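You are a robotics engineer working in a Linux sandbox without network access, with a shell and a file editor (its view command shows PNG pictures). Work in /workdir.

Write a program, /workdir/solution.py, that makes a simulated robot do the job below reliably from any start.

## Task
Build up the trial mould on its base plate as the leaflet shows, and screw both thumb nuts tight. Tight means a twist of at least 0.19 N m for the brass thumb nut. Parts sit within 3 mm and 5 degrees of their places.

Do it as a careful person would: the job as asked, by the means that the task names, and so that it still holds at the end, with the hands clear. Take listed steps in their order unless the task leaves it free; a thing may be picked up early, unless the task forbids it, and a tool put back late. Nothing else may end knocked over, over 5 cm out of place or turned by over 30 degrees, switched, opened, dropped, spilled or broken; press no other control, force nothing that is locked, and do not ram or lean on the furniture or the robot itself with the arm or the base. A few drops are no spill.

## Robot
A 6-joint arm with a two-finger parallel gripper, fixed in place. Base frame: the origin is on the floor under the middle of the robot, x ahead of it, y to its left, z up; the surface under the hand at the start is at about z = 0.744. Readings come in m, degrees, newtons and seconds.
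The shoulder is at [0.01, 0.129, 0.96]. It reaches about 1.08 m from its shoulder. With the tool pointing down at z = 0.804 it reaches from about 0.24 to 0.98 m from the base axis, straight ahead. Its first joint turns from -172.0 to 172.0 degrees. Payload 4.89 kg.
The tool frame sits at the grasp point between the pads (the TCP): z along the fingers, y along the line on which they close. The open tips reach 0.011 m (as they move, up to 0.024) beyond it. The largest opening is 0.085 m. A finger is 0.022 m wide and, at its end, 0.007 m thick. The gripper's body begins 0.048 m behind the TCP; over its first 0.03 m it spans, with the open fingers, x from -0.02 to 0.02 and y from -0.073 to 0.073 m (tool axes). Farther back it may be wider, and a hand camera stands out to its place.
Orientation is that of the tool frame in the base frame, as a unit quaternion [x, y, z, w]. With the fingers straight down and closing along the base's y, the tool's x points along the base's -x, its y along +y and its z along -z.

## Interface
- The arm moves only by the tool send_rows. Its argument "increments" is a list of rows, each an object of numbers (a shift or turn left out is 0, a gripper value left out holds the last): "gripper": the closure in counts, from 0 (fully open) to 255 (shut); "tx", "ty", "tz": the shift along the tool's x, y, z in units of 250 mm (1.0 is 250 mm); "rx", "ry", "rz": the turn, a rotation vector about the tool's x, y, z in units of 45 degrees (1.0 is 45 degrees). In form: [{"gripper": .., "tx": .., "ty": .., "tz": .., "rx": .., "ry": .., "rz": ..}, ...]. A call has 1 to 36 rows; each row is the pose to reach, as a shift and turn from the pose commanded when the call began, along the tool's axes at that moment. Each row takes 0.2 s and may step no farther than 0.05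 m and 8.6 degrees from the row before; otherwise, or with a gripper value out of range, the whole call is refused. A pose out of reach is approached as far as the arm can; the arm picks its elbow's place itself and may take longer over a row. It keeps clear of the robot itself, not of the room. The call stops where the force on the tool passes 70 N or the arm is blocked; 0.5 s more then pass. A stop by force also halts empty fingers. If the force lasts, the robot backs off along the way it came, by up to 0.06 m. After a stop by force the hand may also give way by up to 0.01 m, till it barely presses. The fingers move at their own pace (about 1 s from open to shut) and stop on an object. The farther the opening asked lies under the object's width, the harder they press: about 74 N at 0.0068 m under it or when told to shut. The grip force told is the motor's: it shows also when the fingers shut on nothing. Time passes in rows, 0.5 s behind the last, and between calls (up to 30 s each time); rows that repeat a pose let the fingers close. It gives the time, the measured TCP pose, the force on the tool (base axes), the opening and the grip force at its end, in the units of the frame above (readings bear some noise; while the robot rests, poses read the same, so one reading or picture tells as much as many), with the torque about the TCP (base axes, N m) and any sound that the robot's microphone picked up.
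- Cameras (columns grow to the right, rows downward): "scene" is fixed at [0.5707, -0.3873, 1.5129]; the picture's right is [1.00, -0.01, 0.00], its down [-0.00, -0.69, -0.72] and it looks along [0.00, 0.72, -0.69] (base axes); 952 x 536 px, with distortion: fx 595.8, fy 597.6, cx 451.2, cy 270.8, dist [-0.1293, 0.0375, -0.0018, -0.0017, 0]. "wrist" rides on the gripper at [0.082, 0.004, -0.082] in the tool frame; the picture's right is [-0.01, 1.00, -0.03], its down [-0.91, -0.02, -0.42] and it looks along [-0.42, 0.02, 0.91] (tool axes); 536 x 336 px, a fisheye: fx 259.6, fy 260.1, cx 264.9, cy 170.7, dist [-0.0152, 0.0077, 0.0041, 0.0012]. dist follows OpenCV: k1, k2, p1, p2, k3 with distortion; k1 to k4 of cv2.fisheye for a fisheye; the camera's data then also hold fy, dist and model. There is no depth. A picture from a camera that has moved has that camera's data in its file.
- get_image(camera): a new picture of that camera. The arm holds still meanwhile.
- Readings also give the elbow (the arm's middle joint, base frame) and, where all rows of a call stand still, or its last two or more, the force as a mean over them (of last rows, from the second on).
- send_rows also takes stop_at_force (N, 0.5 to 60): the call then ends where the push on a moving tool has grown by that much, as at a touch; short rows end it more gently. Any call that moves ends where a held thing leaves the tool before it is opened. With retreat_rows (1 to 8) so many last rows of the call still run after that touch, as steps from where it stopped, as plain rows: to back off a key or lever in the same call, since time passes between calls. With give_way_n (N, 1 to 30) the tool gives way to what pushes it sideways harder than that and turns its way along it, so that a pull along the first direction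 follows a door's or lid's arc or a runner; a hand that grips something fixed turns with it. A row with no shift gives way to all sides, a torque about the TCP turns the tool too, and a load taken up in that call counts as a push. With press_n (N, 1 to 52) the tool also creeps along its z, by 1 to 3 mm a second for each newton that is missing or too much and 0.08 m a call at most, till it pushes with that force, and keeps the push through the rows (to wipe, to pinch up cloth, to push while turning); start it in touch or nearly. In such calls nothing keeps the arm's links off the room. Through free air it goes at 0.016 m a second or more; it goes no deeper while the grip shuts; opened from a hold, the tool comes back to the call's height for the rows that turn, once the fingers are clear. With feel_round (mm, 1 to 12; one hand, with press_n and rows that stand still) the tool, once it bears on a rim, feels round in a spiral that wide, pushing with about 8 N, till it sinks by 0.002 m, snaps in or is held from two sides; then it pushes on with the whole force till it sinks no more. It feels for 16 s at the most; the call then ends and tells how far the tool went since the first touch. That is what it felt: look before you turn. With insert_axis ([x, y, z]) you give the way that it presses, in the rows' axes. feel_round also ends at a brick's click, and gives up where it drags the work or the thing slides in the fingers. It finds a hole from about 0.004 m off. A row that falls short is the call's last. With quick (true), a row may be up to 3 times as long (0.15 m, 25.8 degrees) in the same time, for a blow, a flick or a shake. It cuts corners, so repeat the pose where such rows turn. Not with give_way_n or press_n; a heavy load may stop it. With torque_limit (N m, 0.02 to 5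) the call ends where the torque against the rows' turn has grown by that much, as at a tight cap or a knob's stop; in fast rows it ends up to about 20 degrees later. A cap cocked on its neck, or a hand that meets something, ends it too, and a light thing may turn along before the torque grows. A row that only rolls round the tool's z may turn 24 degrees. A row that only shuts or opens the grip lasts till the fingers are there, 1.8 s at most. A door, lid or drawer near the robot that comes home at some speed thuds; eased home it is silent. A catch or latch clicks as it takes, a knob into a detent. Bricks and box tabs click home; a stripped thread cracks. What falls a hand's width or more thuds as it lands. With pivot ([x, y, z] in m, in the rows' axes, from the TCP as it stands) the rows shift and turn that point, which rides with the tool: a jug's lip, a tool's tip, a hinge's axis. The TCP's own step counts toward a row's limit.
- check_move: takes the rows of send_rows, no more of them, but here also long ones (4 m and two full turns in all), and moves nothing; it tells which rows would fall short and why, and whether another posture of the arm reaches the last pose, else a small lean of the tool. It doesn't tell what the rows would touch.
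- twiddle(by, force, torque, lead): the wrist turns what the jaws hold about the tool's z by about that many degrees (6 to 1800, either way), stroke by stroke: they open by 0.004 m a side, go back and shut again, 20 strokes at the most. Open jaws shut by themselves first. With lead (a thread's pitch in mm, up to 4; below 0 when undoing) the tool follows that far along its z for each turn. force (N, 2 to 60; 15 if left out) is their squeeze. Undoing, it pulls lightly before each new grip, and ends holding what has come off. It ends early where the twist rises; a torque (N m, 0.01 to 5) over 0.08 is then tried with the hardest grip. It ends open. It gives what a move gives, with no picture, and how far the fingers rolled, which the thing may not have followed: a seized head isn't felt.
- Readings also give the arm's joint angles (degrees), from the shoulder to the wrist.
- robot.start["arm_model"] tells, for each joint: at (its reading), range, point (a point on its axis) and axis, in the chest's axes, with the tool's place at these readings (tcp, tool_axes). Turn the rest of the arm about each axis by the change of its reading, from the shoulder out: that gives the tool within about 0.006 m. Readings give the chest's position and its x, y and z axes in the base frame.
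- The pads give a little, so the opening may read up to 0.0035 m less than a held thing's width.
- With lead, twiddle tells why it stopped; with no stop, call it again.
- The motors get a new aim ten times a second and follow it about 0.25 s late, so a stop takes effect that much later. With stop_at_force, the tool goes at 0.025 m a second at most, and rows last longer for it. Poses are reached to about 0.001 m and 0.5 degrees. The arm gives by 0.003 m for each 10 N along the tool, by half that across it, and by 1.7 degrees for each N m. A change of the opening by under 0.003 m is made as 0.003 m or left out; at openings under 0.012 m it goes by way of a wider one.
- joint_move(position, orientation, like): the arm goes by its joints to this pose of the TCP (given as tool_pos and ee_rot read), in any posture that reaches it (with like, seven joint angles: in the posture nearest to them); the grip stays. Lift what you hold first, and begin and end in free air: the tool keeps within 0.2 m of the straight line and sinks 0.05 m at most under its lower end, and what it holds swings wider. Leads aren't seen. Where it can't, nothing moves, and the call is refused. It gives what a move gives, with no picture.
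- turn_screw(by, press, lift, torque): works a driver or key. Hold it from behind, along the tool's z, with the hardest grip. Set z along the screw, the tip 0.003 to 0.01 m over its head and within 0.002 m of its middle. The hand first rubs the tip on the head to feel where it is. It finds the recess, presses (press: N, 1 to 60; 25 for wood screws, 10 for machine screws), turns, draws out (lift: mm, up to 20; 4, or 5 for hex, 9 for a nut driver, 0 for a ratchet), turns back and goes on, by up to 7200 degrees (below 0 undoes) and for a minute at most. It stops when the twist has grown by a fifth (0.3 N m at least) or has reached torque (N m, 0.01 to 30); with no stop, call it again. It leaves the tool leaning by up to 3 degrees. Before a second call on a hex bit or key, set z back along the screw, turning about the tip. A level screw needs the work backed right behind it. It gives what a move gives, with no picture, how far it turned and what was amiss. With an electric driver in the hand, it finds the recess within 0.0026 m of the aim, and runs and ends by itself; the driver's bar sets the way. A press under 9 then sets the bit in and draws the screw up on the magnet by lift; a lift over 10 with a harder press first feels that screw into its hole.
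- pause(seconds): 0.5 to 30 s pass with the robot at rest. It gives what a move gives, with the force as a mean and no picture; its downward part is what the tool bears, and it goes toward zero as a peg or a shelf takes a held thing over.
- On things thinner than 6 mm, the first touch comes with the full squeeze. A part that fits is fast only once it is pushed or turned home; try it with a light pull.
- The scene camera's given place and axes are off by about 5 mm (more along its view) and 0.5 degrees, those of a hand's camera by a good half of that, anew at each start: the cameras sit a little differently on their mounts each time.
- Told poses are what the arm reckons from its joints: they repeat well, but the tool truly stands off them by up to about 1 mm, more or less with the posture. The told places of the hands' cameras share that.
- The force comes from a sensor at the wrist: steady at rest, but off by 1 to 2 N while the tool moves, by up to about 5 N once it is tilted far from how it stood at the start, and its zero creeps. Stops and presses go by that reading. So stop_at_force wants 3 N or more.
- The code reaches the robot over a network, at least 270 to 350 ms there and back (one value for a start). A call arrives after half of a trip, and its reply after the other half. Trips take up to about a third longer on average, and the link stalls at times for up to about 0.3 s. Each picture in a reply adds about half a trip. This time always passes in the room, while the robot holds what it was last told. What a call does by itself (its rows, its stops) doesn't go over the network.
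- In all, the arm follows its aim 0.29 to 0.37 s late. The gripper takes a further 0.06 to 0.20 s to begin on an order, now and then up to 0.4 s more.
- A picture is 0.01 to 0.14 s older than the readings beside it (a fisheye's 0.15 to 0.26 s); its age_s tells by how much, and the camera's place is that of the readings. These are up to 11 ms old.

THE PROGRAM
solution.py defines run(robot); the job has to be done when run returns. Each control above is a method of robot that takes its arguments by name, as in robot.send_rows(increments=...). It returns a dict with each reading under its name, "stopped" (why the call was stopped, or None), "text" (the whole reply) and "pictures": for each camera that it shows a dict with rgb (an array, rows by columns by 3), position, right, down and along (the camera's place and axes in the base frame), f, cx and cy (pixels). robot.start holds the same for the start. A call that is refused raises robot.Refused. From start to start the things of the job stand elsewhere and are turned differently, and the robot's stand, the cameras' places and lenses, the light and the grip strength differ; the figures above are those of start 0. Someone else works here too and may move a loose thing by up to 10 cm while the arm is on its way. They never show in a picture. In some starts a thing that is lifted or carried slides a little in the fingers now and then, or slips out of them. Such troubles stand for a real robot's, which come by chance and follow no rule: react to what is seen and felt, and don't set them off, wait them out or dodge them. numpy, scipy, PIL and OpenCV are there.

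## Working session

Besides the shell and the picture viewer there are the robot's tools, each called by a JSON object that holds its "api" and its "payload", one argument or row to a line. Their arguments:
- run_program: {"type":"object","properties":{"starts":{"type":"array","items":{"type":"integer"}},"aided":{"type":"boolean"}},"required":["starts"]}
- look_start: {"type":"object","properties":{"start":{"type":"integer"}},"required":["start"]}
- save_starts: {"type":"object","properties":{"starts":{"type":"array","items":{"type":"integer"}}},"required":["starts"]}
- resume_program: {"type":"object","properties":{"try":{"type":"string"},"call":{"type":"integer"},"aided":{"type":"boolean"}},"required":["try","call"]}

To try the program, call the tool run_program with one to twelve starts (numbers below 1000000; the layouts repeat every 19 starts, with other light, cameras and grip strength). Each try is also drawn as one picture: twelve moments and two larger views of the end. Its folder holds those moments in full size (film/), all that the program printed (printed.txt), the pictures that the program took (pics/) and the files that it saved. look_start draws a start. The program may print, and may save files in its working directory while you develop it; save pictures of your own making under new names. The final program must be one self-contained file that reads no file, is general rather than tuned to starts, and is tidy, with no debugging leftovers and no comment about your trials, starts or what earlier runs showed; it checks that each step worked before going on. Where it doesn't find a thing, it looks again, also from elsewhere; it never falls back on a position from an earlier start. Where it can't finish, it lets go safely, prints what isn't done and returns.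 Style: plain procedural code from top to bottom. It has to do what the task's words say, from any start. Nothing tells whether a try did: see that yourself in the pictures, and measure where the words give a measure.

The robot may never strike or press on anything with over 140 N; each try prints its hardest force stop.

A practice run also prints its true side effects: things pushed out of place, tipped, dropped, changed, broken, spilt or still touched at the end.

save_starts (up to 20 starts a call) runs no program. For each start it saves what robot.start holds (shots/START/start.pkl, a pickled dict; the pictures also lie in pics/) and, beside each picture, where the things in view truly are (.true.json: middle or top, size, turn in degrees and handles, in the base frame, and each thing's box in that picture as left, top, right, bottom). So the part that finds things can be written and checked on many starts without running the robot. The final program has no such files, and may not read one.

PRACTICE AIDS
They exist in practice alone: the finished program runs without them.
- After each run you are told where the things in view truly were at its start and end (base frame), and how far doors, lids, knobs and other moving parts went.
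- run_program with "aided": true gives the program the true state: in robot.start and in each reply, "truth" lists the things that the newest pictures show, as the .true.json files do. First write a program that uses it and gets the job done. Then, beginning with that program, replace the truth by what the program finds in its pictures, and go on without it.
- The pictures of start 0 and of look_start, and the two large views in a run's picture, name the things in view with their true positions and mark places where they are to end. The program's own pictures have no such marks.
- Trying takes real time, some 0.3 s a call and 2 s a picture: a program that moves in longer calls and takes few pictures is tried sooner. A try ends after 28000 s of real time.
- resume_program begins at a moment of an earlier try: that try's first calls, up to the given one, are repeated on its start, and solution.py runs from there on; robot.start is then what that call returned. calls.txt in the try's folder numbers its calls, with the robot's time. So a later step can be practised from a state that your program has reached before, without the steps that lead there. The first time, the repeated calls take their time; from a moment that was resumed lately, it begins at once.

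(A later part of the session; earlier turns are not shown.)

{"api": "run_program", "payload": {
  "starts": [114,115,118,121,126,128,129,131]
}}

```text
start 114: the program ran to its end; ended at 1316 s after 480 calls; force stops 0; side effects: none; picture: runs/022_start114/film.png
truly, at the start (base frame, m): black ejector plate middle [0.362, 0.584, 0.75], turned -37.0 degrees; red retainer plate middle [0.447, 0.707, 0.749], turned 40.0 degrees; silver core plate middle [0.313, 0.488, 0.755], turned 132.0 degrees; ejector pin middle [0.736, 0.281, 0.793], turned 93.0 degrees; ejector pin middle [0.766, 0.263, 0.793], turned 162.0 degrees; ejector pin middle [0.796, 0.245, 0.793], turned 74.0 degrees; ejector pin middle [0.826, 0.227, 0.793], turned 97.0 degrees; brass stop collar middle [0.751, 0.012, 0.749], turned 4.0 degrees; blue return spring middle [0.677, 0.478, 0.758], turned 135.0 degrees; grey riser block middle [0.529, 0.632, 0.775], turned 171.0 degrees; copper core insert middle [0.908, 0.113, 0.755], turned -110.0 degrees; black leader pin middle [0.888, 0.296, 0.769], turned 161.0 degrees; brass stop collar middle [0.646, 0.259, 0.749], turned -18.0 degrees; blue return spring middle [0.495, 0.223, 0.758], turned -99.0 degrees; grey riser block middle [0.52, 0.302, 0.775], turned 56.0 degrees; copper core insert middle [0.706, 0.144, 0.755], turned 73.0 degrees
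truly, at the end (base frame, m): black ejector plate middle [0.556, 0.395, 0.777], turned -46.0 degrees; red retainer plate middle [0.556, 0.395, 0.789], turned -46.0 degrees; silver core plate middle [0.556, 0.395, 0.832], turned 134.0 degrees; grey riser block middle [0.614, 0.335, 0.791], turned 134.0 degrees; copper core insert middle [0.54, 0.412, 0.843], turned 134.0 degrees; black leader pin middle [0.487, 0.443, 0.853], turned -106.0 degrees; grey riser block middle [0.499, 0.454, 0.791], turned -46.0 degrees; copper core insert middle [0.572, 0.377, 0.843], turned 134.0 degrees; black leader pin middle [0.625, 0.347, 0.853], turned 108.0 degrees; brass thumb nut middle [0.601, 0.324, 0.851], turned -164.0 degrees; brass thumb nut middle [0.51, 0.465, 0.851], turned -156.0 degrees; two-way radio middle [0.578, 0.153, 0.837], turned 21.0 degrees; pin rack middle [0.813, 0.235, 0.755], turned -31.0 degrees; leaflet middle [0.775, 0.632, 0.881], turned -47.0 degrees

start 115: the program ran to its end; ended at 1375 s after 486 calls; force stops 0; side effects: none; picture: runs/022_start115/film.png
truly, at the start (base frame, m): black ejector plate middle [0.366, 0.722, 0.738], turned -18.0 degrees; red retainer plate middle [0.34, 0.526, 0.737], turned -44.0 degrees; silver core plate middle [0.636, 0.658, 0.742], turned 135.0 degrees; ejector pin middle [0.79, 0.372, 0.78], turned 68.0 degrees; ejector pin middle [0.811, 0.345, 0.78], turned -146.0 degrees; ejector pin middle [0.832, 0.318, 0.78], turned -81.0 degrees; ejector pin middle [0.853, 0.291, 0.78], turned 174.0 degrees; brass stop collar middle [0.762, 0.082, 0.737], turned 178.0 degrees; blue return spring middle [0.553, 0.261, 0.745], turned -78.0 degrees; grey riser block middle [0.503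, 0.643, 0.761], turned 140.0 degrees; copper core insert middle [0.741, 0.511, 0.742], turned -20.0 degrees; black leader pin middle [0.525, 0.388, 0.756], turned -73.0 degrees; brass stop collar middle [0.635, 0.147, 0.737], turned -160.0 degrees; blue return spring middle [0.648, 0.273, 0.745], turned 122.0 degrees; grey riser block middle [0.473, 0.571, 0.761], turned 96.0 degrees; copper core insert middle [0.79, 0.173, 0.742], turned 76.0 degrees
truly, at the end (base frame, m): black ejector plate middle [0.588, 0.481, 0.764], turned -45.0 degrees; red retainer plate middle [0.588, 0.48, 0.775], turned -45.0 degrees; silver core plate middle [0.588, 0.48, 0.817], turned -45.0 degrees; grey riser block middle [0.532, 0.538, 0.778], turned -45.0 degrees; copper core insert middle [0.605, 0.464, 0.828], turned -45.0 degrees; black leader pin middle [0.657, 0.434, 0.838], turned -178.0 degrees; grey riser block middle [0.645, 0.423, 0.778], turned 135.0 degrees; copper core insert middle [0.572, 0.497, 0.828], turned -45.0 degrees; black leader pin middle [0.52, 0.526, 0.838], turned 38.0 degrees; brass thumb nut middle [0.543, 0.549, 0.836], turned 91.0 degrees; brass thumb nut middle [0.633, 0.412, 0.836], turned -11.0 degrees; pin rack middle [0.844, 0.303, 0.742], turned -52.0 degrees; leaflet middle [0.798, 0.74, 0.875], turned -48.0 degrees

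start 118: the program ran to its end; ended at 1462 s after 524 calls; force stops 0; side effects: none; picture: runs/022_start118/film.png
truly, at the start (base frame, m): black ejector plate middle [0.355, 0.563, 0.756], turned -1.0 degrees; red retainer plate middle [0.426, 0.691, 0.755], turned 157.0 degrees; silver core plate middle [0.487, 0.81, 0.76], turned 128.0 degrees; ejector pin middle [0.77, 0.382, 0.798], turned -65.0 degrees; ejector pin middle [0.802, 0.37, 0.798], turned -122.0 degrees; ejector pin middle [0.835, 0.359, 0.798], turned -10.0 degrees; ejector pin middle [0.867, 0.347, 0.798], turned -145.0 degrees; brass stop collar middle [0.583, 0.463, 0.755], turned 114.0 degrees; blue return spring middle [0.909, 0.437, 0.763], turned -129.0 degrees; grey riser block middle [0.527, 0.453, 0.78], turned -15.0 degrees; copper core insert middle [0.584, 0.384, 0.76], turned -45.0 degrees; black leader pin middle [0.709, 0.239, 0.774], turned 14.0 degrees; brass stop collar middle [0.731, 0.28, 0.755], turned -166.0 degrees; blue return spring middle [1.003, 0.49, 0.763], turned 107.0 degrees; grey riser block middle [0.606, 0.65, 0.78], turned -176.0 degrees; copper core insert middle [0.736, 0.562, 0.76], turned -175.0 degrees
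truly, at the end (base frame, m): black ejector plate middle [0.597, 0.537, 0.782], turned -43.0 degrees; red retainer plate middle [0.598, 0.537, 0.793], turned 137.0 degrees; silver core plate middle [0.597, 0.537, 0.836], turned 137.0 degrees; grey riser block middle [0.539, 0.592, 0.796], turned 137.0 degrees; copper core insert middle [0.581, 0.552, 0.846], turned 137.0 degrees; black leader pin middle [0.528, 0.58, 0.856], turned 110.0 degrees; grey riser block middle [0.657, 0.481, 0.796], turned -43.0 degrees; copper core insert middle [0.615, 0.521, 0.846], turned -43.0 degrees; black leader pin middle [0.668, 0.493, 0.856], turned -111.0 degrees; brass thumb nut middle [0.645, 0.469, 0.854], turned 14.0 degrees; brass thumb nut middle [0.549, 0.603, 0.854], turned 156.0 degrees; pin rack middle [0.853, 0.352, 0.76], turned -20.0 degrees; leaflet middle [0.774, 0.812, 0.885], turned -38.0 degrees

start 121: the program ran to its end; ended at 1739 s after 680 calls; force stops 0; side effects: none; picture: runs/022_start121/film.png
truly, at the start (base frame, m): black ejector plate middle [0.676, 0.635, 0.755], turned 98.0 degrees; red retainer plate middle [0.474, 0.851, 0.754], turned -25.0 degrees; silver core plate middle [0.336, 0.727, 0.758], turned -30.0 degrees; ejector pin middle [0.709, 0.415, 0.793], turned -170.0 degrees; ejector pin middle [0.741, 0.413, 0.793], turned 118.0 degrees; ejector pin middle [0.772, 0.411, 0.793], turned 17.0 degrees; ejector pin middle [0.804, 0.41, 0.793], turned -119.0 degrees; brass stop collar middle [0.613, 0.675, 0.754], turned -156.0 degrees; blue return spring middle [0.853, 0.217, 0.761], turned -82.0 degrees; grey riser block middle [0.553, 0.344, 0.776], turned -97.0 degrees; copper core insert middle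 [0.458, 0.443, 0.759], turned 129.0 degrees; black leader pin middle [0.87, 0.301, 0.771], turned 160.0 degrees; brass stop collar middle [0.956, 0.381, 0.754], turned 19.0 degrees; blue return spring middle [0.793, 0.199, 0.761], turned 31.0 degrees; grey riser block middle [0.748, 0.297, 0.776], turned 156.0 degrees; copper core insert middle [0.534, 0.473, 0.759], turned 6.0 degrees
truly, at the end (base frame, m): black ejector plate middle [0.569, 0.572, 0.779], turned 140.0 degrees; red retainer plate middle [0.57, 0.573, 0.789], turned -40.0 degrees; silver core plate middle [0.57, 0.572, 0.828], turned -40.0 degrees; grey riser block middle [0.627, 0.525, 0.791], turned -40.0 degrees; copper core insert middle [0.554, 0.586, 0.838], turned -40.0 degrees; black leader pin middle [0.636, 0.536, 0.847], turned 79.0 degrees; grey riser block middle [0.513, 0.62, 0.791], turned -40.0 degrees; copper core insert middle [0.587, 0.559, 0.838], turned 140.0 degrees; black leader pin middle [0.503, 0.609, 0.847], turned 113.0 degrees; brass thumb nut middle [0.522, 0.632, 0.845], turned 170.0 degrees; brass thumb nut middle [0.617, 0.513, 0.845], turned -156.0 degrees; pin rack middle [0.79, 0.41, 0.758], turned -3.0 degrees; leaflet middle [0.784, 0.808, 0.89], turned -38.0 degrees

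start 126: the program ran to its end; ended at 1405 s after 511 calls; force stops 0; side effects: none; picture: runs/022_start126/film.png
truly, at the start (base frame, m): black ejector plate middle [0.453, 0.78, 0.746], turned -51.0 degrees; red retainer plate middle [0.576, 0.824, 0.745], turned -84.0 degrees; silver core plate middle [0.273, 0.739, 0.75], turned 113.0 degrees; ejector pin middle [0.769, 0.499, 0.786], turned 108.0 degrees; ejector pin middle [0.793, 0.478, 0.786], turned 140.0 degrees; ejector pin middle [0.818, 0.457, 0.786], turned -51.0 degrees; ejector pin middle [0.843, 0.437, 0.786], turned 126.0 degrees; brass stop collar middle [0.506, 0.465, 0.745], turned 71.0 degrees; blue return spring middle [0.697, 0.716, 0.753], turned 66.0 degrees; grey riser block middle [0.711, 0.45, 0.769], turned 18.0 degrees; copper core insert middle [0.833, 0.363, 0.751], turned 60.0 degrees; black leader pin middle [0.643, 0.65, 0.763], turned -177.0 degrees; brass stop collar middle [0.516, 0.5, 0.745], turned 110.0 degrees; blue return spring middle [0.649, 0.244, 0.753], turned -162.0 degrees; grey riser block middle [0.426, 0.52, 0.769], turned -57.0 degrees; copper core insert middle [1.005, 0.39, 0.751], turned 105.0 degrees
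truly, at the end (base frame, m): black ejector plate middle [0.607, 0.574, 0.771], turned -48.0 degrees; red retainer plate middle [0.608, 0.574, 0.782], turned -48.0 degrees; silver core plate middle [0.607, 0.573, 0.822], turned 132.0 degrees; grey riser block middle [0.658, 0.517, 0.784], turned 132.0 degrees; copper core insert middle [0.593, 0.59, 0.832], turned -49.0 degrees; black leader pin middle [0.669, 0.527, 0.841], turned 4.0 degrees; grey riser block middle [0.557, 0.631, 0.784], turned 131.0 degrees; copper core insert middle [0.622, 0.557, 0.832], turned 132.0 degrees; black leader pin middle [0.545, 0.62, 0.841], turned 154.0 degrees; brass thumb nut middle [0.647, 0.506, 0.839], turned 158.0 degrees; brass thumb nut middle [0.568, 0.641, 0.839], turned -18.0 degrees; pin rack middle [0.832, 0.446, 0.75], turned -40.0 degrees; leaflet middle [0.831, 0.792, 0.868], turned -47.0 degrees

start 128: the program ran to its end; ended at 1337 s after 499 calls; force stops 0; side effects: none; picture: runs/022_start128/film.png
truly, at the start (base frame, m): black ejector plate middle [0.347, 0.708, 0.747], turned -130.0 degrees; red retainer plate middle [0.542, 0.693, 0.746], turned -20.0 degrees; silver core plate middle [0.302, 0.574, 0.751], turned -52.0 degrees; ejector pin middle [0.691, 0.518, 0.79], turned 84.0 degrees; ejector pin middle [0.718, 0.494, 0.79], turned 23.0 degrees; ejector pin middle [0.744, 0.47, 0.79], turned -26.0 degrees; ejector pin middle [0.771, 0.446, 0.79], turned -2.0 degrees; brass stop collar middle [0.64, 0.388, 0.746], turned -91.0 degrees; blue return spring middle [0.627, 0.603, 0.754], turned -91.0 degrees; grey riser block middle [0.578, 0.251, 0.772], turned -49.0 degrees; copper core insert middle [0.616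, 0.474, 0.752], turned 117.0 degrees; black leader pin middle [0.694, 0.598, 0.766], turned -116.0 degrees; brass stop collar middle [0.433, 0.442, 0.746], turned -64.0 degrees; blue return spring middle [0.811, 0.539, 0.754], turned -122.0 degrees; grey riser block middle [0.191, 0.586, 0.772], turned 83.0 degrees; copper core insert middle [0.395, 0.477, 0.752], turned -44.0 degrees
truly, at the end (base frame, m): black ejector plate middle [0.486, 0.578, 0.774], turned 137.0 degrees; red retainer plate middle [0.486, 0.579, 0.786], turned -43.0 degrees; silver core plate middle [0.486, 0.578, 0.83], turned -43.0 degrees; grey riser block middle [0.425, 0.635, 0.788], turned 137.0 degrees; copper core insert middle [0.504, 0.562, 0.841], turned 137.0 degrees; black leader pin middle [0.559, 0.534, 0.85], turned 102.0 degrees; grey riser block middle [0.548, 0.522, 0.788], turned 137.0 degrees; copper core insert middle [0.469, 0.595, 0.841], turned 137.0 degrees; black leader pin middle [0.414, 0.623, 0.85], turned -109.0 degrees; brass thumb nut middle [0.536, 0.509, 0.848], turned 166.0 degrees; brass thumb nut middle [0.436, 0.647, 0.848], turned 165.0 degrees; two-way radio middle [0.741, 0.345, 0.833], turned -170.0 degrees; pin rack middle [0.759, 0.457, 0.751], turned -42.0 degrees; leaflet middle [0.69, 0.836, 0.872], turned -37.0 degrees

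start 129: the program ran to its end; ended at 1373 s after 510 calls; force stops 0; side effects: none; picture: runs/022_start129/film.png
truly, at the start (base frame, m): black ejector plate middle [0.379, 0.826, 0.742], turned -131.0 degrees; red retainer plate middle [0.309, 0.66, 0.741], turned 163.0 degrees; silver core plate middle [0.238, 0.577, 0.746], turned -40.0 degrees; ejector pin middle [0.635, 0.482, 0.781], turned 24.0 degrees; ejector pin middle [0.666, 0.472, 0.781], turned -94.0 degrees; ejector pin middle [0.696, 0.462, 0.781], turned -31.0 degrees; ejector pin middle [0.727, 0.452, 0.781], turned -61.0 degrees; brass stop collar middle [0.563, 0.594, 0.741], turned -20.0 degrees; blue return spring middle [0.622, 0.561, 0.748], turned -118.0 degrees; grey riser block middle [0.653, 0.679, 0.764], turned 116.0 degrees; copper core insert middle [0.553, 0.29, 0.746], turned -98.0 degrees; black leader pin middle [0.684, 0.405, 0.759], turned -49.0 degrees; brass stop collar middle [0.479, 0.478, 0.741], turned -154.0 degrees; blue return spring middle [0.956, 0.474, 0.748], turned 21.0 degrees; grey riser block middle [0.499, 0.716, 0.764], turned 4.0 degrees; copper core insert middle [0.739, 0.548, 0.746], turned 69.0 degrees
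truly, at the end (base frame, m): black ejector plate middle [0.487, 0.583, 0.766], turned 141.0 degrees; red retainer plate middle [0.488, 0.583, 0.777], turned 141.0 degrees; silver core plate middle [0.487, 0.583, 0.817], turned -39.0 degrees; grey riser block middle [0.546, 0.535, 0.779], turned 141.0 degrees; copper core insert middle [0.471, 0.597, 0.827], turned 141.0 degrees; black leader pin middle [0.556, 0.547, 0.836], turned -138.0 degrees; grey riser block middle [0.428, 0.63, 0.779], turned -39.0 degrees; copper core insert middle [0.504, 0.569, 0.827], turned 141.0 degrees; black leader pin middle [0.419, 0.619, 0.836], turned -137.0 degrees; brass thumb nut middle [0.536, 0.523, 0.834], turned -156.0 degrees; brass thumb nut middle [0.438, 0.642, 0.834], turned -19.0 degrees; pin rack middle [0.714, 0.456, 0.746], turned -18.0 degrees; leaflet middle [0.666, 0.875, 0.861], turned -44.0 degrees

start 131: the program ran to its end; ended at 1416 s after 541 calls; force stops 0; side effects: none; picture: runs/022_start131/film.png
truly, at the start (base frame, m): black ejector plate middle [0.43, 0.722, 0.74], turned 170.0 degrees; red retainer plate middle [0.725, 0.601, 0.739], turned -32.0 degrees; silver core plate middle [0.353, 0.621, 0.744], turned -57.0 degrees; ejector pin middle [0.773, 0.484, 0.78], turned -173.0 degrees; ejector pin middle [0.794, 0.458, 0.78], turned -63.0 degrees; ejector pin middle [0.814, 0.432, 0.78], turned 53.0 degrees; ejector pin middle [0.834, 0.406, 0.78], turned 8.0 degrees; brass stop collar middle [0.767, 0.274, 0.739], turned -135.0 degrees; blue return spring middle [0.98, 0.481, 0.747], turned -98.0 degrees; grey riser block middle [0.559, 0.716, 0.763], turned 153.0 degrees; copper core insert middle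 [0.593, 0.458, 0.745], turned -55.0 degrees; black leader pin middle [0.741, 0.364, 0.758], turned 141.0 degrees; brass stop collar middle [0.851, 0.157, 0.739], turned -64.0 degrees; blue return spring middle [0.759, 0.143, 0.747], turned 129.0 degrees; grey riser block middle [0.575, 0.343, 0.763], turned -11.0 degrees; copper core insert middle [0.793, 0.217, 0.745], turned 120.0 degrees
truly, at the end (base frame, m): black ejector plate middle [0.629, 0.543, 0.765], turned 133.0 degrees; red retainer plate middle [0.63, 0.543, 0.776], turned -46.0 degrees; silver core plate middle [0.629, 0.543, 0.817], turned 133.0 degrees; grey riser block middle [0.576, 0.599, 0.778], turned -47.0 degrees; copper core insert middle [0.645, 0.527, 0.827], turned -47.0 degrees; black leader pin middle [0.693, 0.497, 0.836], turned 46.0 degrees; grey riser block middle [0.683, 0.487, 0.778], turned -47.0 degrees; copper core insert middle [0.614, 0.559, 0.827], turned -47.0 degrees; black leader pin middle [0.565, 0.589, 0.836], turned 36.0 degrees; brass thumb nut middle [0.587, 0.61, 0.834], turned -160.0 degrees; brass thumb nut middle [0.671, 0.476, 0.834], turned 156.0 degrees; pin rack middle [0.825, 0.417, 0.744], turned -52.0 degrees; leaflet middle [0.806, 0.801, 0.871], turned -53.0 degrees
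```

```bash
cd /workdir && cp solution.py dev/v022.py; dev/S | cut -c1-150; cat runs/022*/printed.txt
```

```text
Tue Jan  5 10:16:53 2027
== 022_start114 layout 0 1314.3 state 19_19
 423.1 pick ejector pin [-50.72 0. 0. ] cost 0 
 456.5 look over [-0. 0. 40.]
 827.8 pick thumb nut [-30. 0. 0.] cost 0 
 858.0 seen over 0.75 [-0.13 0.11 7.58]
 929.2 seen over 0.67 [ 0.07 -0.02 3.31]
1034.8 pick thumb nut [-60. 0. 0.] cost 0 
1072.3 seen over 0.72 [-0.02 0.03 7.05]
1146.1 seen over 0.74 [ 0.05 -0.02 3.3 ]
== 022_start115 layout 1 1373.6 state 20_19
 390.3 pick ejector pin [-51.86 0. 0. ] cost 0 
 422.8 look over [ 0. 0. 40.]
 655.5 pick core plate [-45.38 0. 0. ] cost 73 
 667.2 BLOCKED [ 0.49 -0.03 14.17]
 669.0 look over [-92.61 158.94 -4.91]
 691.7 stray core plate score 0.90 weight 297 rival 164 tilt 0 [-167.44 170.88 -5.68]
 819.7 pick thumb nut [-30. 0. 0.] cost 0 
 852.4 seen over 0.76 [ 0.1 -0.12 9.4 ]
 922.9 seen over 0.68 [-0.08 0.08 6.63]
 992.8 seen over 0.69 [-0.09 0.09 3.39]
1063.6 pick thumb nut [40. 0. 0.] cost 1 
1096.1 seen over 0.80 [-0.03 0.05 9.6 ]
1169.9 seen over 0.74 [-0.15 0.11 5.35]
1241.1 seen over 0.75 [-0.08 0.06 1.99]
1333.4 pick leader pin [-30. 0. 0.] cost 0 
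1371.7 seen over 0.68 [ 0.21 -0.14 -2.5 ]
== 022_start118 layout 4 1459.9 state 22_19
 397.1 pick ejector pin [-39.81 0. 0. ] cost 0 
 433.8 seen over 0.73 [ 0.45 -0.38 1.81]
 433.8 look over [ 0. 0. 40.]
 538.0 pick return spring [-140. 44. 0.] cost 98 
 558.7 set down [280.72 -66.28 -15.23] [-150. 43.92 -0. ] up 1
 649.6 pick riser block [4.28 0. 0. ] cost 0 
 690.9 felt [0.03 0.39 0.4 ] [0.8 0.3 0.8]
 699.1 pick core plate [-51.61 3. 0. ] cost 29 
 743.1 felt [-0.59 0.06 0.24] [ 0.2 -0.2 -2.3]
 826.7 pick thumb nut [30. -6. 0.] cost 48 
 844.7 set down [181.3 -77. -15.25] [30. -6.08 -0. ] up 1
 859.7 pick thumb nut [-40. 0. -0.] cost 0 
 892.2 seen over 0.77 [ 0.23 -0.32 9.69]
 962.0 seen over 0.69 [ 0.05 -0.02 6.43]
1031.2 seen over 0.66 [0.01 0.02 3.1 ]
1101.8 pick thumb nut [-120. 44. 0.] cost 99 
1121.4 set down [172.54 78.96 -15.05] [-120. 44.01 0. ] up 1
1136.0 pick thumb nut [-40.01 0. -0. ] cost 0 
1174.0 seen over 0.78 [ 0.04 -0.03 9.52]
1246.8 seen over 0.73 [ 0.04 -0.04 5.7 ]
1317.1 seen over 0.71 [-0.26 0.21 2.62]
== 022_start121 layout 7 1737.3 state 28_19
 258.3 pick stop collar [ -0. -15. 0.] cost 63 
 277.6 set down [376.86 -74.72 -13.83] [ 0. -15.05 0. ] up 1
 371.6 pick ejector pin [-33.05 0. 0. ] cost 0 
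 401.6 seen over 0.64 [-0.38 0.34 2.44]
 403.4 pick ejector pin [-33.01 0. 0. ] cost 0 
 432.8 seen over 0.69 [ 0.06 -0.05 2.2 ]
 434.6 pick ejector pin [-33.08 0. 0. ] cost 0 
 457.2 SLID
 467.2 pick ejector pin [-43.12 0. 0. ] cost 0 
 497.8 look over [ 0. -0. 40.]
 523.7 pick retainer plate [ 1.85 -22. 0. ] cost 166 
 541.9 look over [-253.44 151.61 -9.8 ]
 564.1 stray retainer plate score 0.92 weight 249 rival 0 tilt 0 [-253.15 149.84 -10.31]
 570.1 pick retainer plate [172.79 29. -0. ] cost 151 
 586.5 look over [-253.23 149.75 -9.79]
 608.3 stray retainer plate score 0.92 weight 253 rival 0 tilt 0 [-252.87 149.4 -10.34]
 613.9 pick retainer plate [-44.98 22. 0. ] cost 182 
 632.4 look over [-253. 149.16 -9.49]
 654.0 stray retainer plate score 0.92 weight 258 rival 0 tilt 0 [-250.25 148.41 -10.23]
 660.1 pick retainer plate [130.26 -15. 0. ] cost 172 
 678.7 look over [-250.19 148.55 -10.03]
 700.5 stray retainer plate score 0.91 weight 253 rival 0 tilt 0 [-247.67 146.55 -10.01]
 706.6 pick retainer plate [168.26 56. -0. ] cost 186 
 728.6 set down [-462.92 -102.44 -14.3 ] [180. 55.9 -0. ] up 1
 835.2 pick return spring [-60. 0. 0.] cost 0 
 853.9 DROPPED return spring [792.43 199.1 59.74] 0.0
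 853.9 look over [ 410.54 -141.89 -1.71]
 875.4 stray return spring score 0.69 weight 75 rival -2 tilt 91 [ 419.6 -120.73 -7.03]
 901.6 stray return spring score 0.54 weight 50 rival 0 tilt 91 [ 419.26 -121.28 -6.54]
 906.6 pick return spring [ 22.68 -36. 0. ] cost 108 STRAY [ 0.98 -0.2 -0. ] open 30
 925.6 set down [389.75 -90.01 -13.83] [-60. 54.01 0. ] up 1
 939.9 look over [390.06 -90.2 -1.7 ]
 962.9 stray return spring score 0.78 weight 100 rival 0 tilt 1 [389.38 -90.07 -2.33]
1006.1 pick riser block [-24.56 0. 0. ] cost 0 
1031.3 SLID
1084.7 pick core plate [-30.24 0. 0. ] cost 0 
1121.6 felt [-0.19 -0.18 0.1 ] [ 0.2 0.4 -2.3]
1129.2 pick core insert [-50.74 0. 0. ] cost 0 
1153.1 SLID
1203.5 pick thumb nut [-50. 0. 0.] cost 0 
1238.2 seen over 0.79 [ 0.07 -0.12 8.73]
1303.2 seen over 0.71 [-0.02 0.05 5.6 ]
1367.7 seen over 0.71 [ 0.09 -0.05 2.55]
1424.4 pick thumb nut [-10. -6. 0.] cost 48 
1443.0 set down [389.75 -90.01 -13.83] [-0. -6.09 0. ] up 1
1456.0 pick thumb nut [-50. 0. -0.] cost 0 
1488.2 seen over 0.77 [ 0.02 -0.03 8.67]
1556.6 seen over 0.75 [-0.2 0.18 5.39]
1621.8 seen over 0.74 [-0.1 0.07 2.38]
== 022_start126 layout 12 1402.8 state 21_19
 394.0 pick ejector pin [-29.66 0. 0. ] cost 0 
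 423.6 look over [ 0. 0. 40.]
 449.5 pick retainer plate [-84.29 7. 0. ] cost 71 
 465.8 set down [-225.9 -13.46 -13.87] [-90. 6.9 -0. ] up 1
 584.7 pick riser block [-56.57 0. 0. ] cost 0 
 628.7 felt [-0.51 -0.21 -0.16] [-0.7 -0.8 0.8]
 675.8 pick core plate [-67.49 0. 0. ] cost 1 
 717.5 felt [0.07 0.03 1.62] [-1.2 0.2 -1.5]
 768.5 pick core insert [ 15.48 -22. 0. ] cost 200 
 787.2 set down [186.02 -31.37 -14.73] [ 30. -21.94 -0. ] up 1
 835.7 pick thumb nut [-40. 0. 0.] cost 0 
 869.3 seen over 0.72 [ 0.26 -0.31 9.14]
 939.4 seen over 0.68 [-0.06 0.06 6.44]
1007.5 seen over 0.66 [-0.03 0.08 3.23]
1087.4 pick thumb nut [-50. 0. 0.] cost 0 
1124.5 seen over 0.77 [ 0.08 -0.06 8.87]
1196.1 seen over 0.71 [ 0.1 -0.09 5.15]
1265.9 seen over 0.65 [ 0. -0. 2.49]
1367.9 pick leader pin [40. 0. 0.] cost 1 
1401.0 seen over 0.61 [ 0.12 -0.07 -1.86]
== 022_start128 layout 14 1335.5 state 19_19
 299.2 pick ejector pin [-31.94 0. 0. ] cost 0 
 337.6 seen over 0.58 [ 0.31 -0.26 2.33]
 414.6 pick ejector pin [-51.88 0. 0. ] cost 0 
 447.7 look over [ 0. 0. 40.]
 637.0 pick riser block [82.73 0. 0. ] cost 1 
 680.9 felt [-0.29 -0.09 1.89] [ 0.5 0.5 -1.6]
 810.2 pick thumb nut [-50. 0. 0.] cost 0 
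 849.0 seen over 0.72 [ 0.15 -0.2 8.2 ]
 917.8 seen over 0.66 [-0.15 0.15 5.02]
 985.6 seen over 0.66 [-0.09 0.08 1.91]
1030.4 pick thumb nut [-60. 0. 0.] cost 0 
1074.3 seen over 0.73 [-0.06 0.1 8.14]
1146.2 seen over 0.71 [-0.03 0.02 4.47]
1298.7 pick leader pin [10. 0. 0.] cost 0 
1333.5 seen over 0.67 [ 0.13 -0.08 -1.89]
== 022_start129 layout 15 1371.1 state 21_19
 391.6 pick ejector pin [-27.91 0. 0. ] cost 0 
 425.5 look over [ 0. 0. 40.]
 529.0 pick return spring [ 0. -29. 0.] cost 84 
 550.0 set down [356.04 5.88 -14.34] [-60. -28.93 0. ] up 1
 634.7 pick riser block [25.54 0. 0. ] cost 40 
 651.4 set down [175.6 -89.21 -14.46] [0. 0.22 0. ] up 1
 821.9 pick thumb nut [-20. 0. 0.] cost 0 
 851.5 seen over 0.77 [ 0.06 -0.12 9.2 ]
 919.2 seen over 0.66 [-0.11 0.12 6.3 ]
 986.0 seen over 0.66 [-0.09 0.11 3.26]
1064.2 pick thumb nut [-20. 0. 0.] cost 0 
1100.2 seen over 0.79 [-0.07 0.1 9.34]
1170.5 seen over 0.72 [0. 0.01 5.66]
1237.2 seen over 0.70 [ 0.06 -0.04 2.32]
== 022_start131 layout 17 1414.2 state 23_19
 307.9 pick ejector pin [-32.12 0. 0. ] cost 0 
 337.3 seen over 0.72 [-0.09 0.07 3.23]
 370.9 pick ejector pin [-32.16 0. 0. ] cost 0 
 399.6 look over [ 0. 0. 40.]
 505.5 pick return spring [ 30. -36. 0.] cost 88 
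 524.7 set down [243.1 -92.23 -14.37] [ 30. -35.93 -0. ] up 1
 576.3 pick riser block [-26.77 0. 0. ] cost 0 
 615.2 felt [-0.29 -0.03 -0.66] [0.4 0. 1. ]
 664.6 pick core plate [-57.11 0. 0. ] cost 1 
 682.8 DROPPED core plate [353.56 619.34 63.74] 35.6
 682.8 look over [-245.51 -146.73 -5.91]
 704.1 stray core plate score 0.82 weight 256 rival 159 tilt 0 [-246.03 -146.79 -6.24]
 711.4 pick core plate [-57.56 0. -0. ] cost 1 
 725.0 BLOCKED [ 0.32 0.58 11.09]
 726.8 look over [-245.99 -146.49 -5.91]
 748.0 stray core plate score 0.85 weight 276 rival 186 tilt 0 [-173.61 -143. -6.14]
 793.5 pick core insert [-59.96 0. 0. ] cost 0 
 819.5 SLID
 831.7 pick core insert [34.98 0. 0. ] cost 41 
 847.0 set down [ 31.44 -112.25 -14.87] [30. 0. 0.] up 1
 889.5 pick thumb nut [-20. 0. 0.] cost 0 
 921.1 seen over 0.80 [-0.09 0.05 9.2 ]
 990.5 seen over 0.69 [0.01 0. 5.41]
1058.4 seen over 0.63 [-0.02 0.03 2.36]
1118.8 pick thumb nut [-50. 0. 0.] cost 0 
1155.1 seen over 0.78 [ 0.25 -0.36 9.57]
1227.5 seen over 0.73 [ 0.11 -0.12 5.37]
1295.7 seen over 0.71 [ 0.16 -0.14 2.32]
1341.6 seen over 0.72 [-0.12 0.14 1.98]
1381.5 pick leader pin [-40. 0. 0.] cost 0 
1403.8 SLID
```

```bash
cd /workdir && awk '$1>520 && $1<760' runs/022_start121/log.txt | grep -E "pick|in tool|down at|sight" | cut -c1-140; awk '$1>765 && $1<810' runs/022_start126/log.txt | grep -E "pick|in tool|down at|sight" | cut -c1-140; awk '$1>900 && $1<940' runs/022_start121/log.txt | grep -E "pick|in tool|down at|sight" | cut -c1-140; grep -h -B2 SLID runs/022*/log.txt | grep held | cut -c1-60; grep -h -B1 "torque asked" runs/022_start114/log.txt | cut -c1-260
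```

```text
 523.7 pick retainer plate [  1.85 -22.     0.  ] cost 166 standing [-0. -1. -0.] open 78
 530.5   sight retainer plate [473.41 851.33 749.62] [-0.3  -0.33  0.  ] agree 0.86
 535.6   sight retainer plate [473.82 851.41 749.22] [ 0.41  0.08 -0.4 ] agree 0.85
 538.1   in tool [ 8.44 -0.19 35.07] width 0.4 of 46.7 [-2.  -2.1 10.2]
 570.1 pick retainer plate [172.79  29.    -0.  ] cost 151 standing [0. 1. 0.] open 68
 575.4   sight retainer plate [472.79 849.91 749.62] [-0.12  0.03  0.  ] agree 0.88
 580.5   sight retainer plate [472.79 849.86 749.23] [-0.   -0.05 -0.39] agree 0.72
 583.3   in tool [-7.62  0.43 28.46] width 48.7 of 46.7 [-0.8 -0.7  3.4]
 613.9 pick retainer plate [-44.98  22.     0.  ] cost 182 standing [0. 1. 0.] open 78
 619.5   sight retainer plate [472.35 849.37 749.62] [-0.48  0.01  0.  ] agree 0.90
 624.6   sight retainer plate [472.58 849.25 749.53] [ 0.23 -0.12 -0.09] agree 0.73
 627.6   in tool [-37.04  15.71  23.02] width 0.0 of 46.7 [-1.1 -4.3 16.9]
 660.1 pick retainer plate [130.26 -15.     0.  ] cost 172 standing [0. 1. 0.] open 78
 665.9   sight retainer plate [474.56 846.48 749.62] [ 0.37 -0.43  0.  ] agree 0.81
 671.0   sight retainer plate [474.34 846.97 748.99] [-0.23  0.5  -0.63] agree 0.78
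 674.0   in tool [ 35.48 -16.06  26.89] width 0.0 of 46.7 [-3.  -4.8 15.6]
 706.6 pick retainer plate [168.26  56.    -0.  ] cost 186 standing [0. 1. 0.] open 68
 719.2   sight retainer plate [474.74 844.22 749.62] [-0.23  0.39  0.  ] agree 0.87
 724.3   sight retainer plate [474.76 844.06 749.29] [ 0.02 -0.16 -0.33] agree 0.72
 726.9   in tool [-15.69   0.25  22.53] width 48.3 of 46.7 [ 2.6 -0.6  3.8]
 738.2   down at [-0.38 -0.26  0.51]
 743.0 pick retainer plate [-0.  0.  0.] cost 0 standing [-0. -1. -0.] open 61
 752.9   sight retainer plate [149.41 791.84 749.62] [-0.12 -0.06  0.  ] agree 0.85
 758.2   sight retainer plate [149.88 791.86 748.92] [ 0.47  0.02 -0.7 ] agree 0.79
 768.5 pick core insert [ 15.48 -22.     0.  ] cost 200 standing [1. 0. 0.] open 46
 777.6   sight core insert [1004.92  389.53  740.98] [-0.51  0.36  0.  ] agree 0.84
 782.8   sight core insert [1005.33  389.72  740.52] [ 0.41  0.19 -0.46] agree 0.83
 785.4   in tool [-8.28  0.59 44.18] width 32.5 of 32.2 [-0.7  0.1  0.6]
 797.7   down at [-0.21  0.13 -0.47]
 802.8 pick core insert [-60.  -0.  -0.] cost 0 standing [-0. -1. -0.] open 56
 808.6   sight core insert [707.28 412.9  740.98] [0.02 0.2  0.  ] agree 0.88
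 906.6 pick return spring [ 22.68 -36.     0.  ] cost 108 STRAY [ 0.98 -0.2  -0.  ] open 30
 914.8   sight return spring [823.21 213.86 757.8 ] [-0.32 -0.05  0.  ] agree 0.71
 920.1   sight return spring [823.48 214.1  757.46] [ 0.27  0.23 -0.34] agree 0.74
 922.3   in tool [-8.87  0.07 30.56] width 16.8 of 16.4 [1.4 0.1 0. ]
 936.0   down at [ 0.12 -0.35 -0.36]
 457.2   held 0.51 [ 0.26 -0.39  0.01] [ 0. -0. -0.] w 7.1
 457.2   held 0.64 [-0.01 -0.51  7.43] [ 0.  0. -0.] w 7.1
1031.3   held 0.30 [-0.34 -0.01 -0.04] [0.   0.01 0.  ] w 54
1031.3   held 0.92 [-0.01 -0.    6.51] [0.   0.   0.01] w 54
1153.1   held 0.60 [1.29 0.13 0.08] [-0.   -0.01 -0.  ] w 40
1153.1   held 0.81 [-0.01  0.09  2.21] [-0.    0.    0.01] w
 819.5   held 0.26 [ 0.84 -0.02  0.04] [ 0.   -0.    0.01] w
 819.5   held 0.82 [0.01 0.1  3.58] [-0. -0. -0.] w 42.4
1403.8   held 0.29 [0.14 0.09 0.01] [ 0. -0. -0.] w 11.6
1403.8   held 0.51 [0.02 0.03 2.27] [ 0.  0. -0.] w 11.6
1026.3    SAYS fingers rolled: 61.0 strokes: 3
1026.3   twiddled the twist at the wrist rose to the torque asked for [-0.13 -0.05 28.89] [-11.36  -0.46   0.05] 38.5
--
1219.8    SAYS fingers rolled: 772.0 strokes: 7
1219.8   twiddled the twist at the wrist rose to the torque asked for [-0.11 -0.4  29.97] [39.88 -0.22  0.28] 39.6
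```

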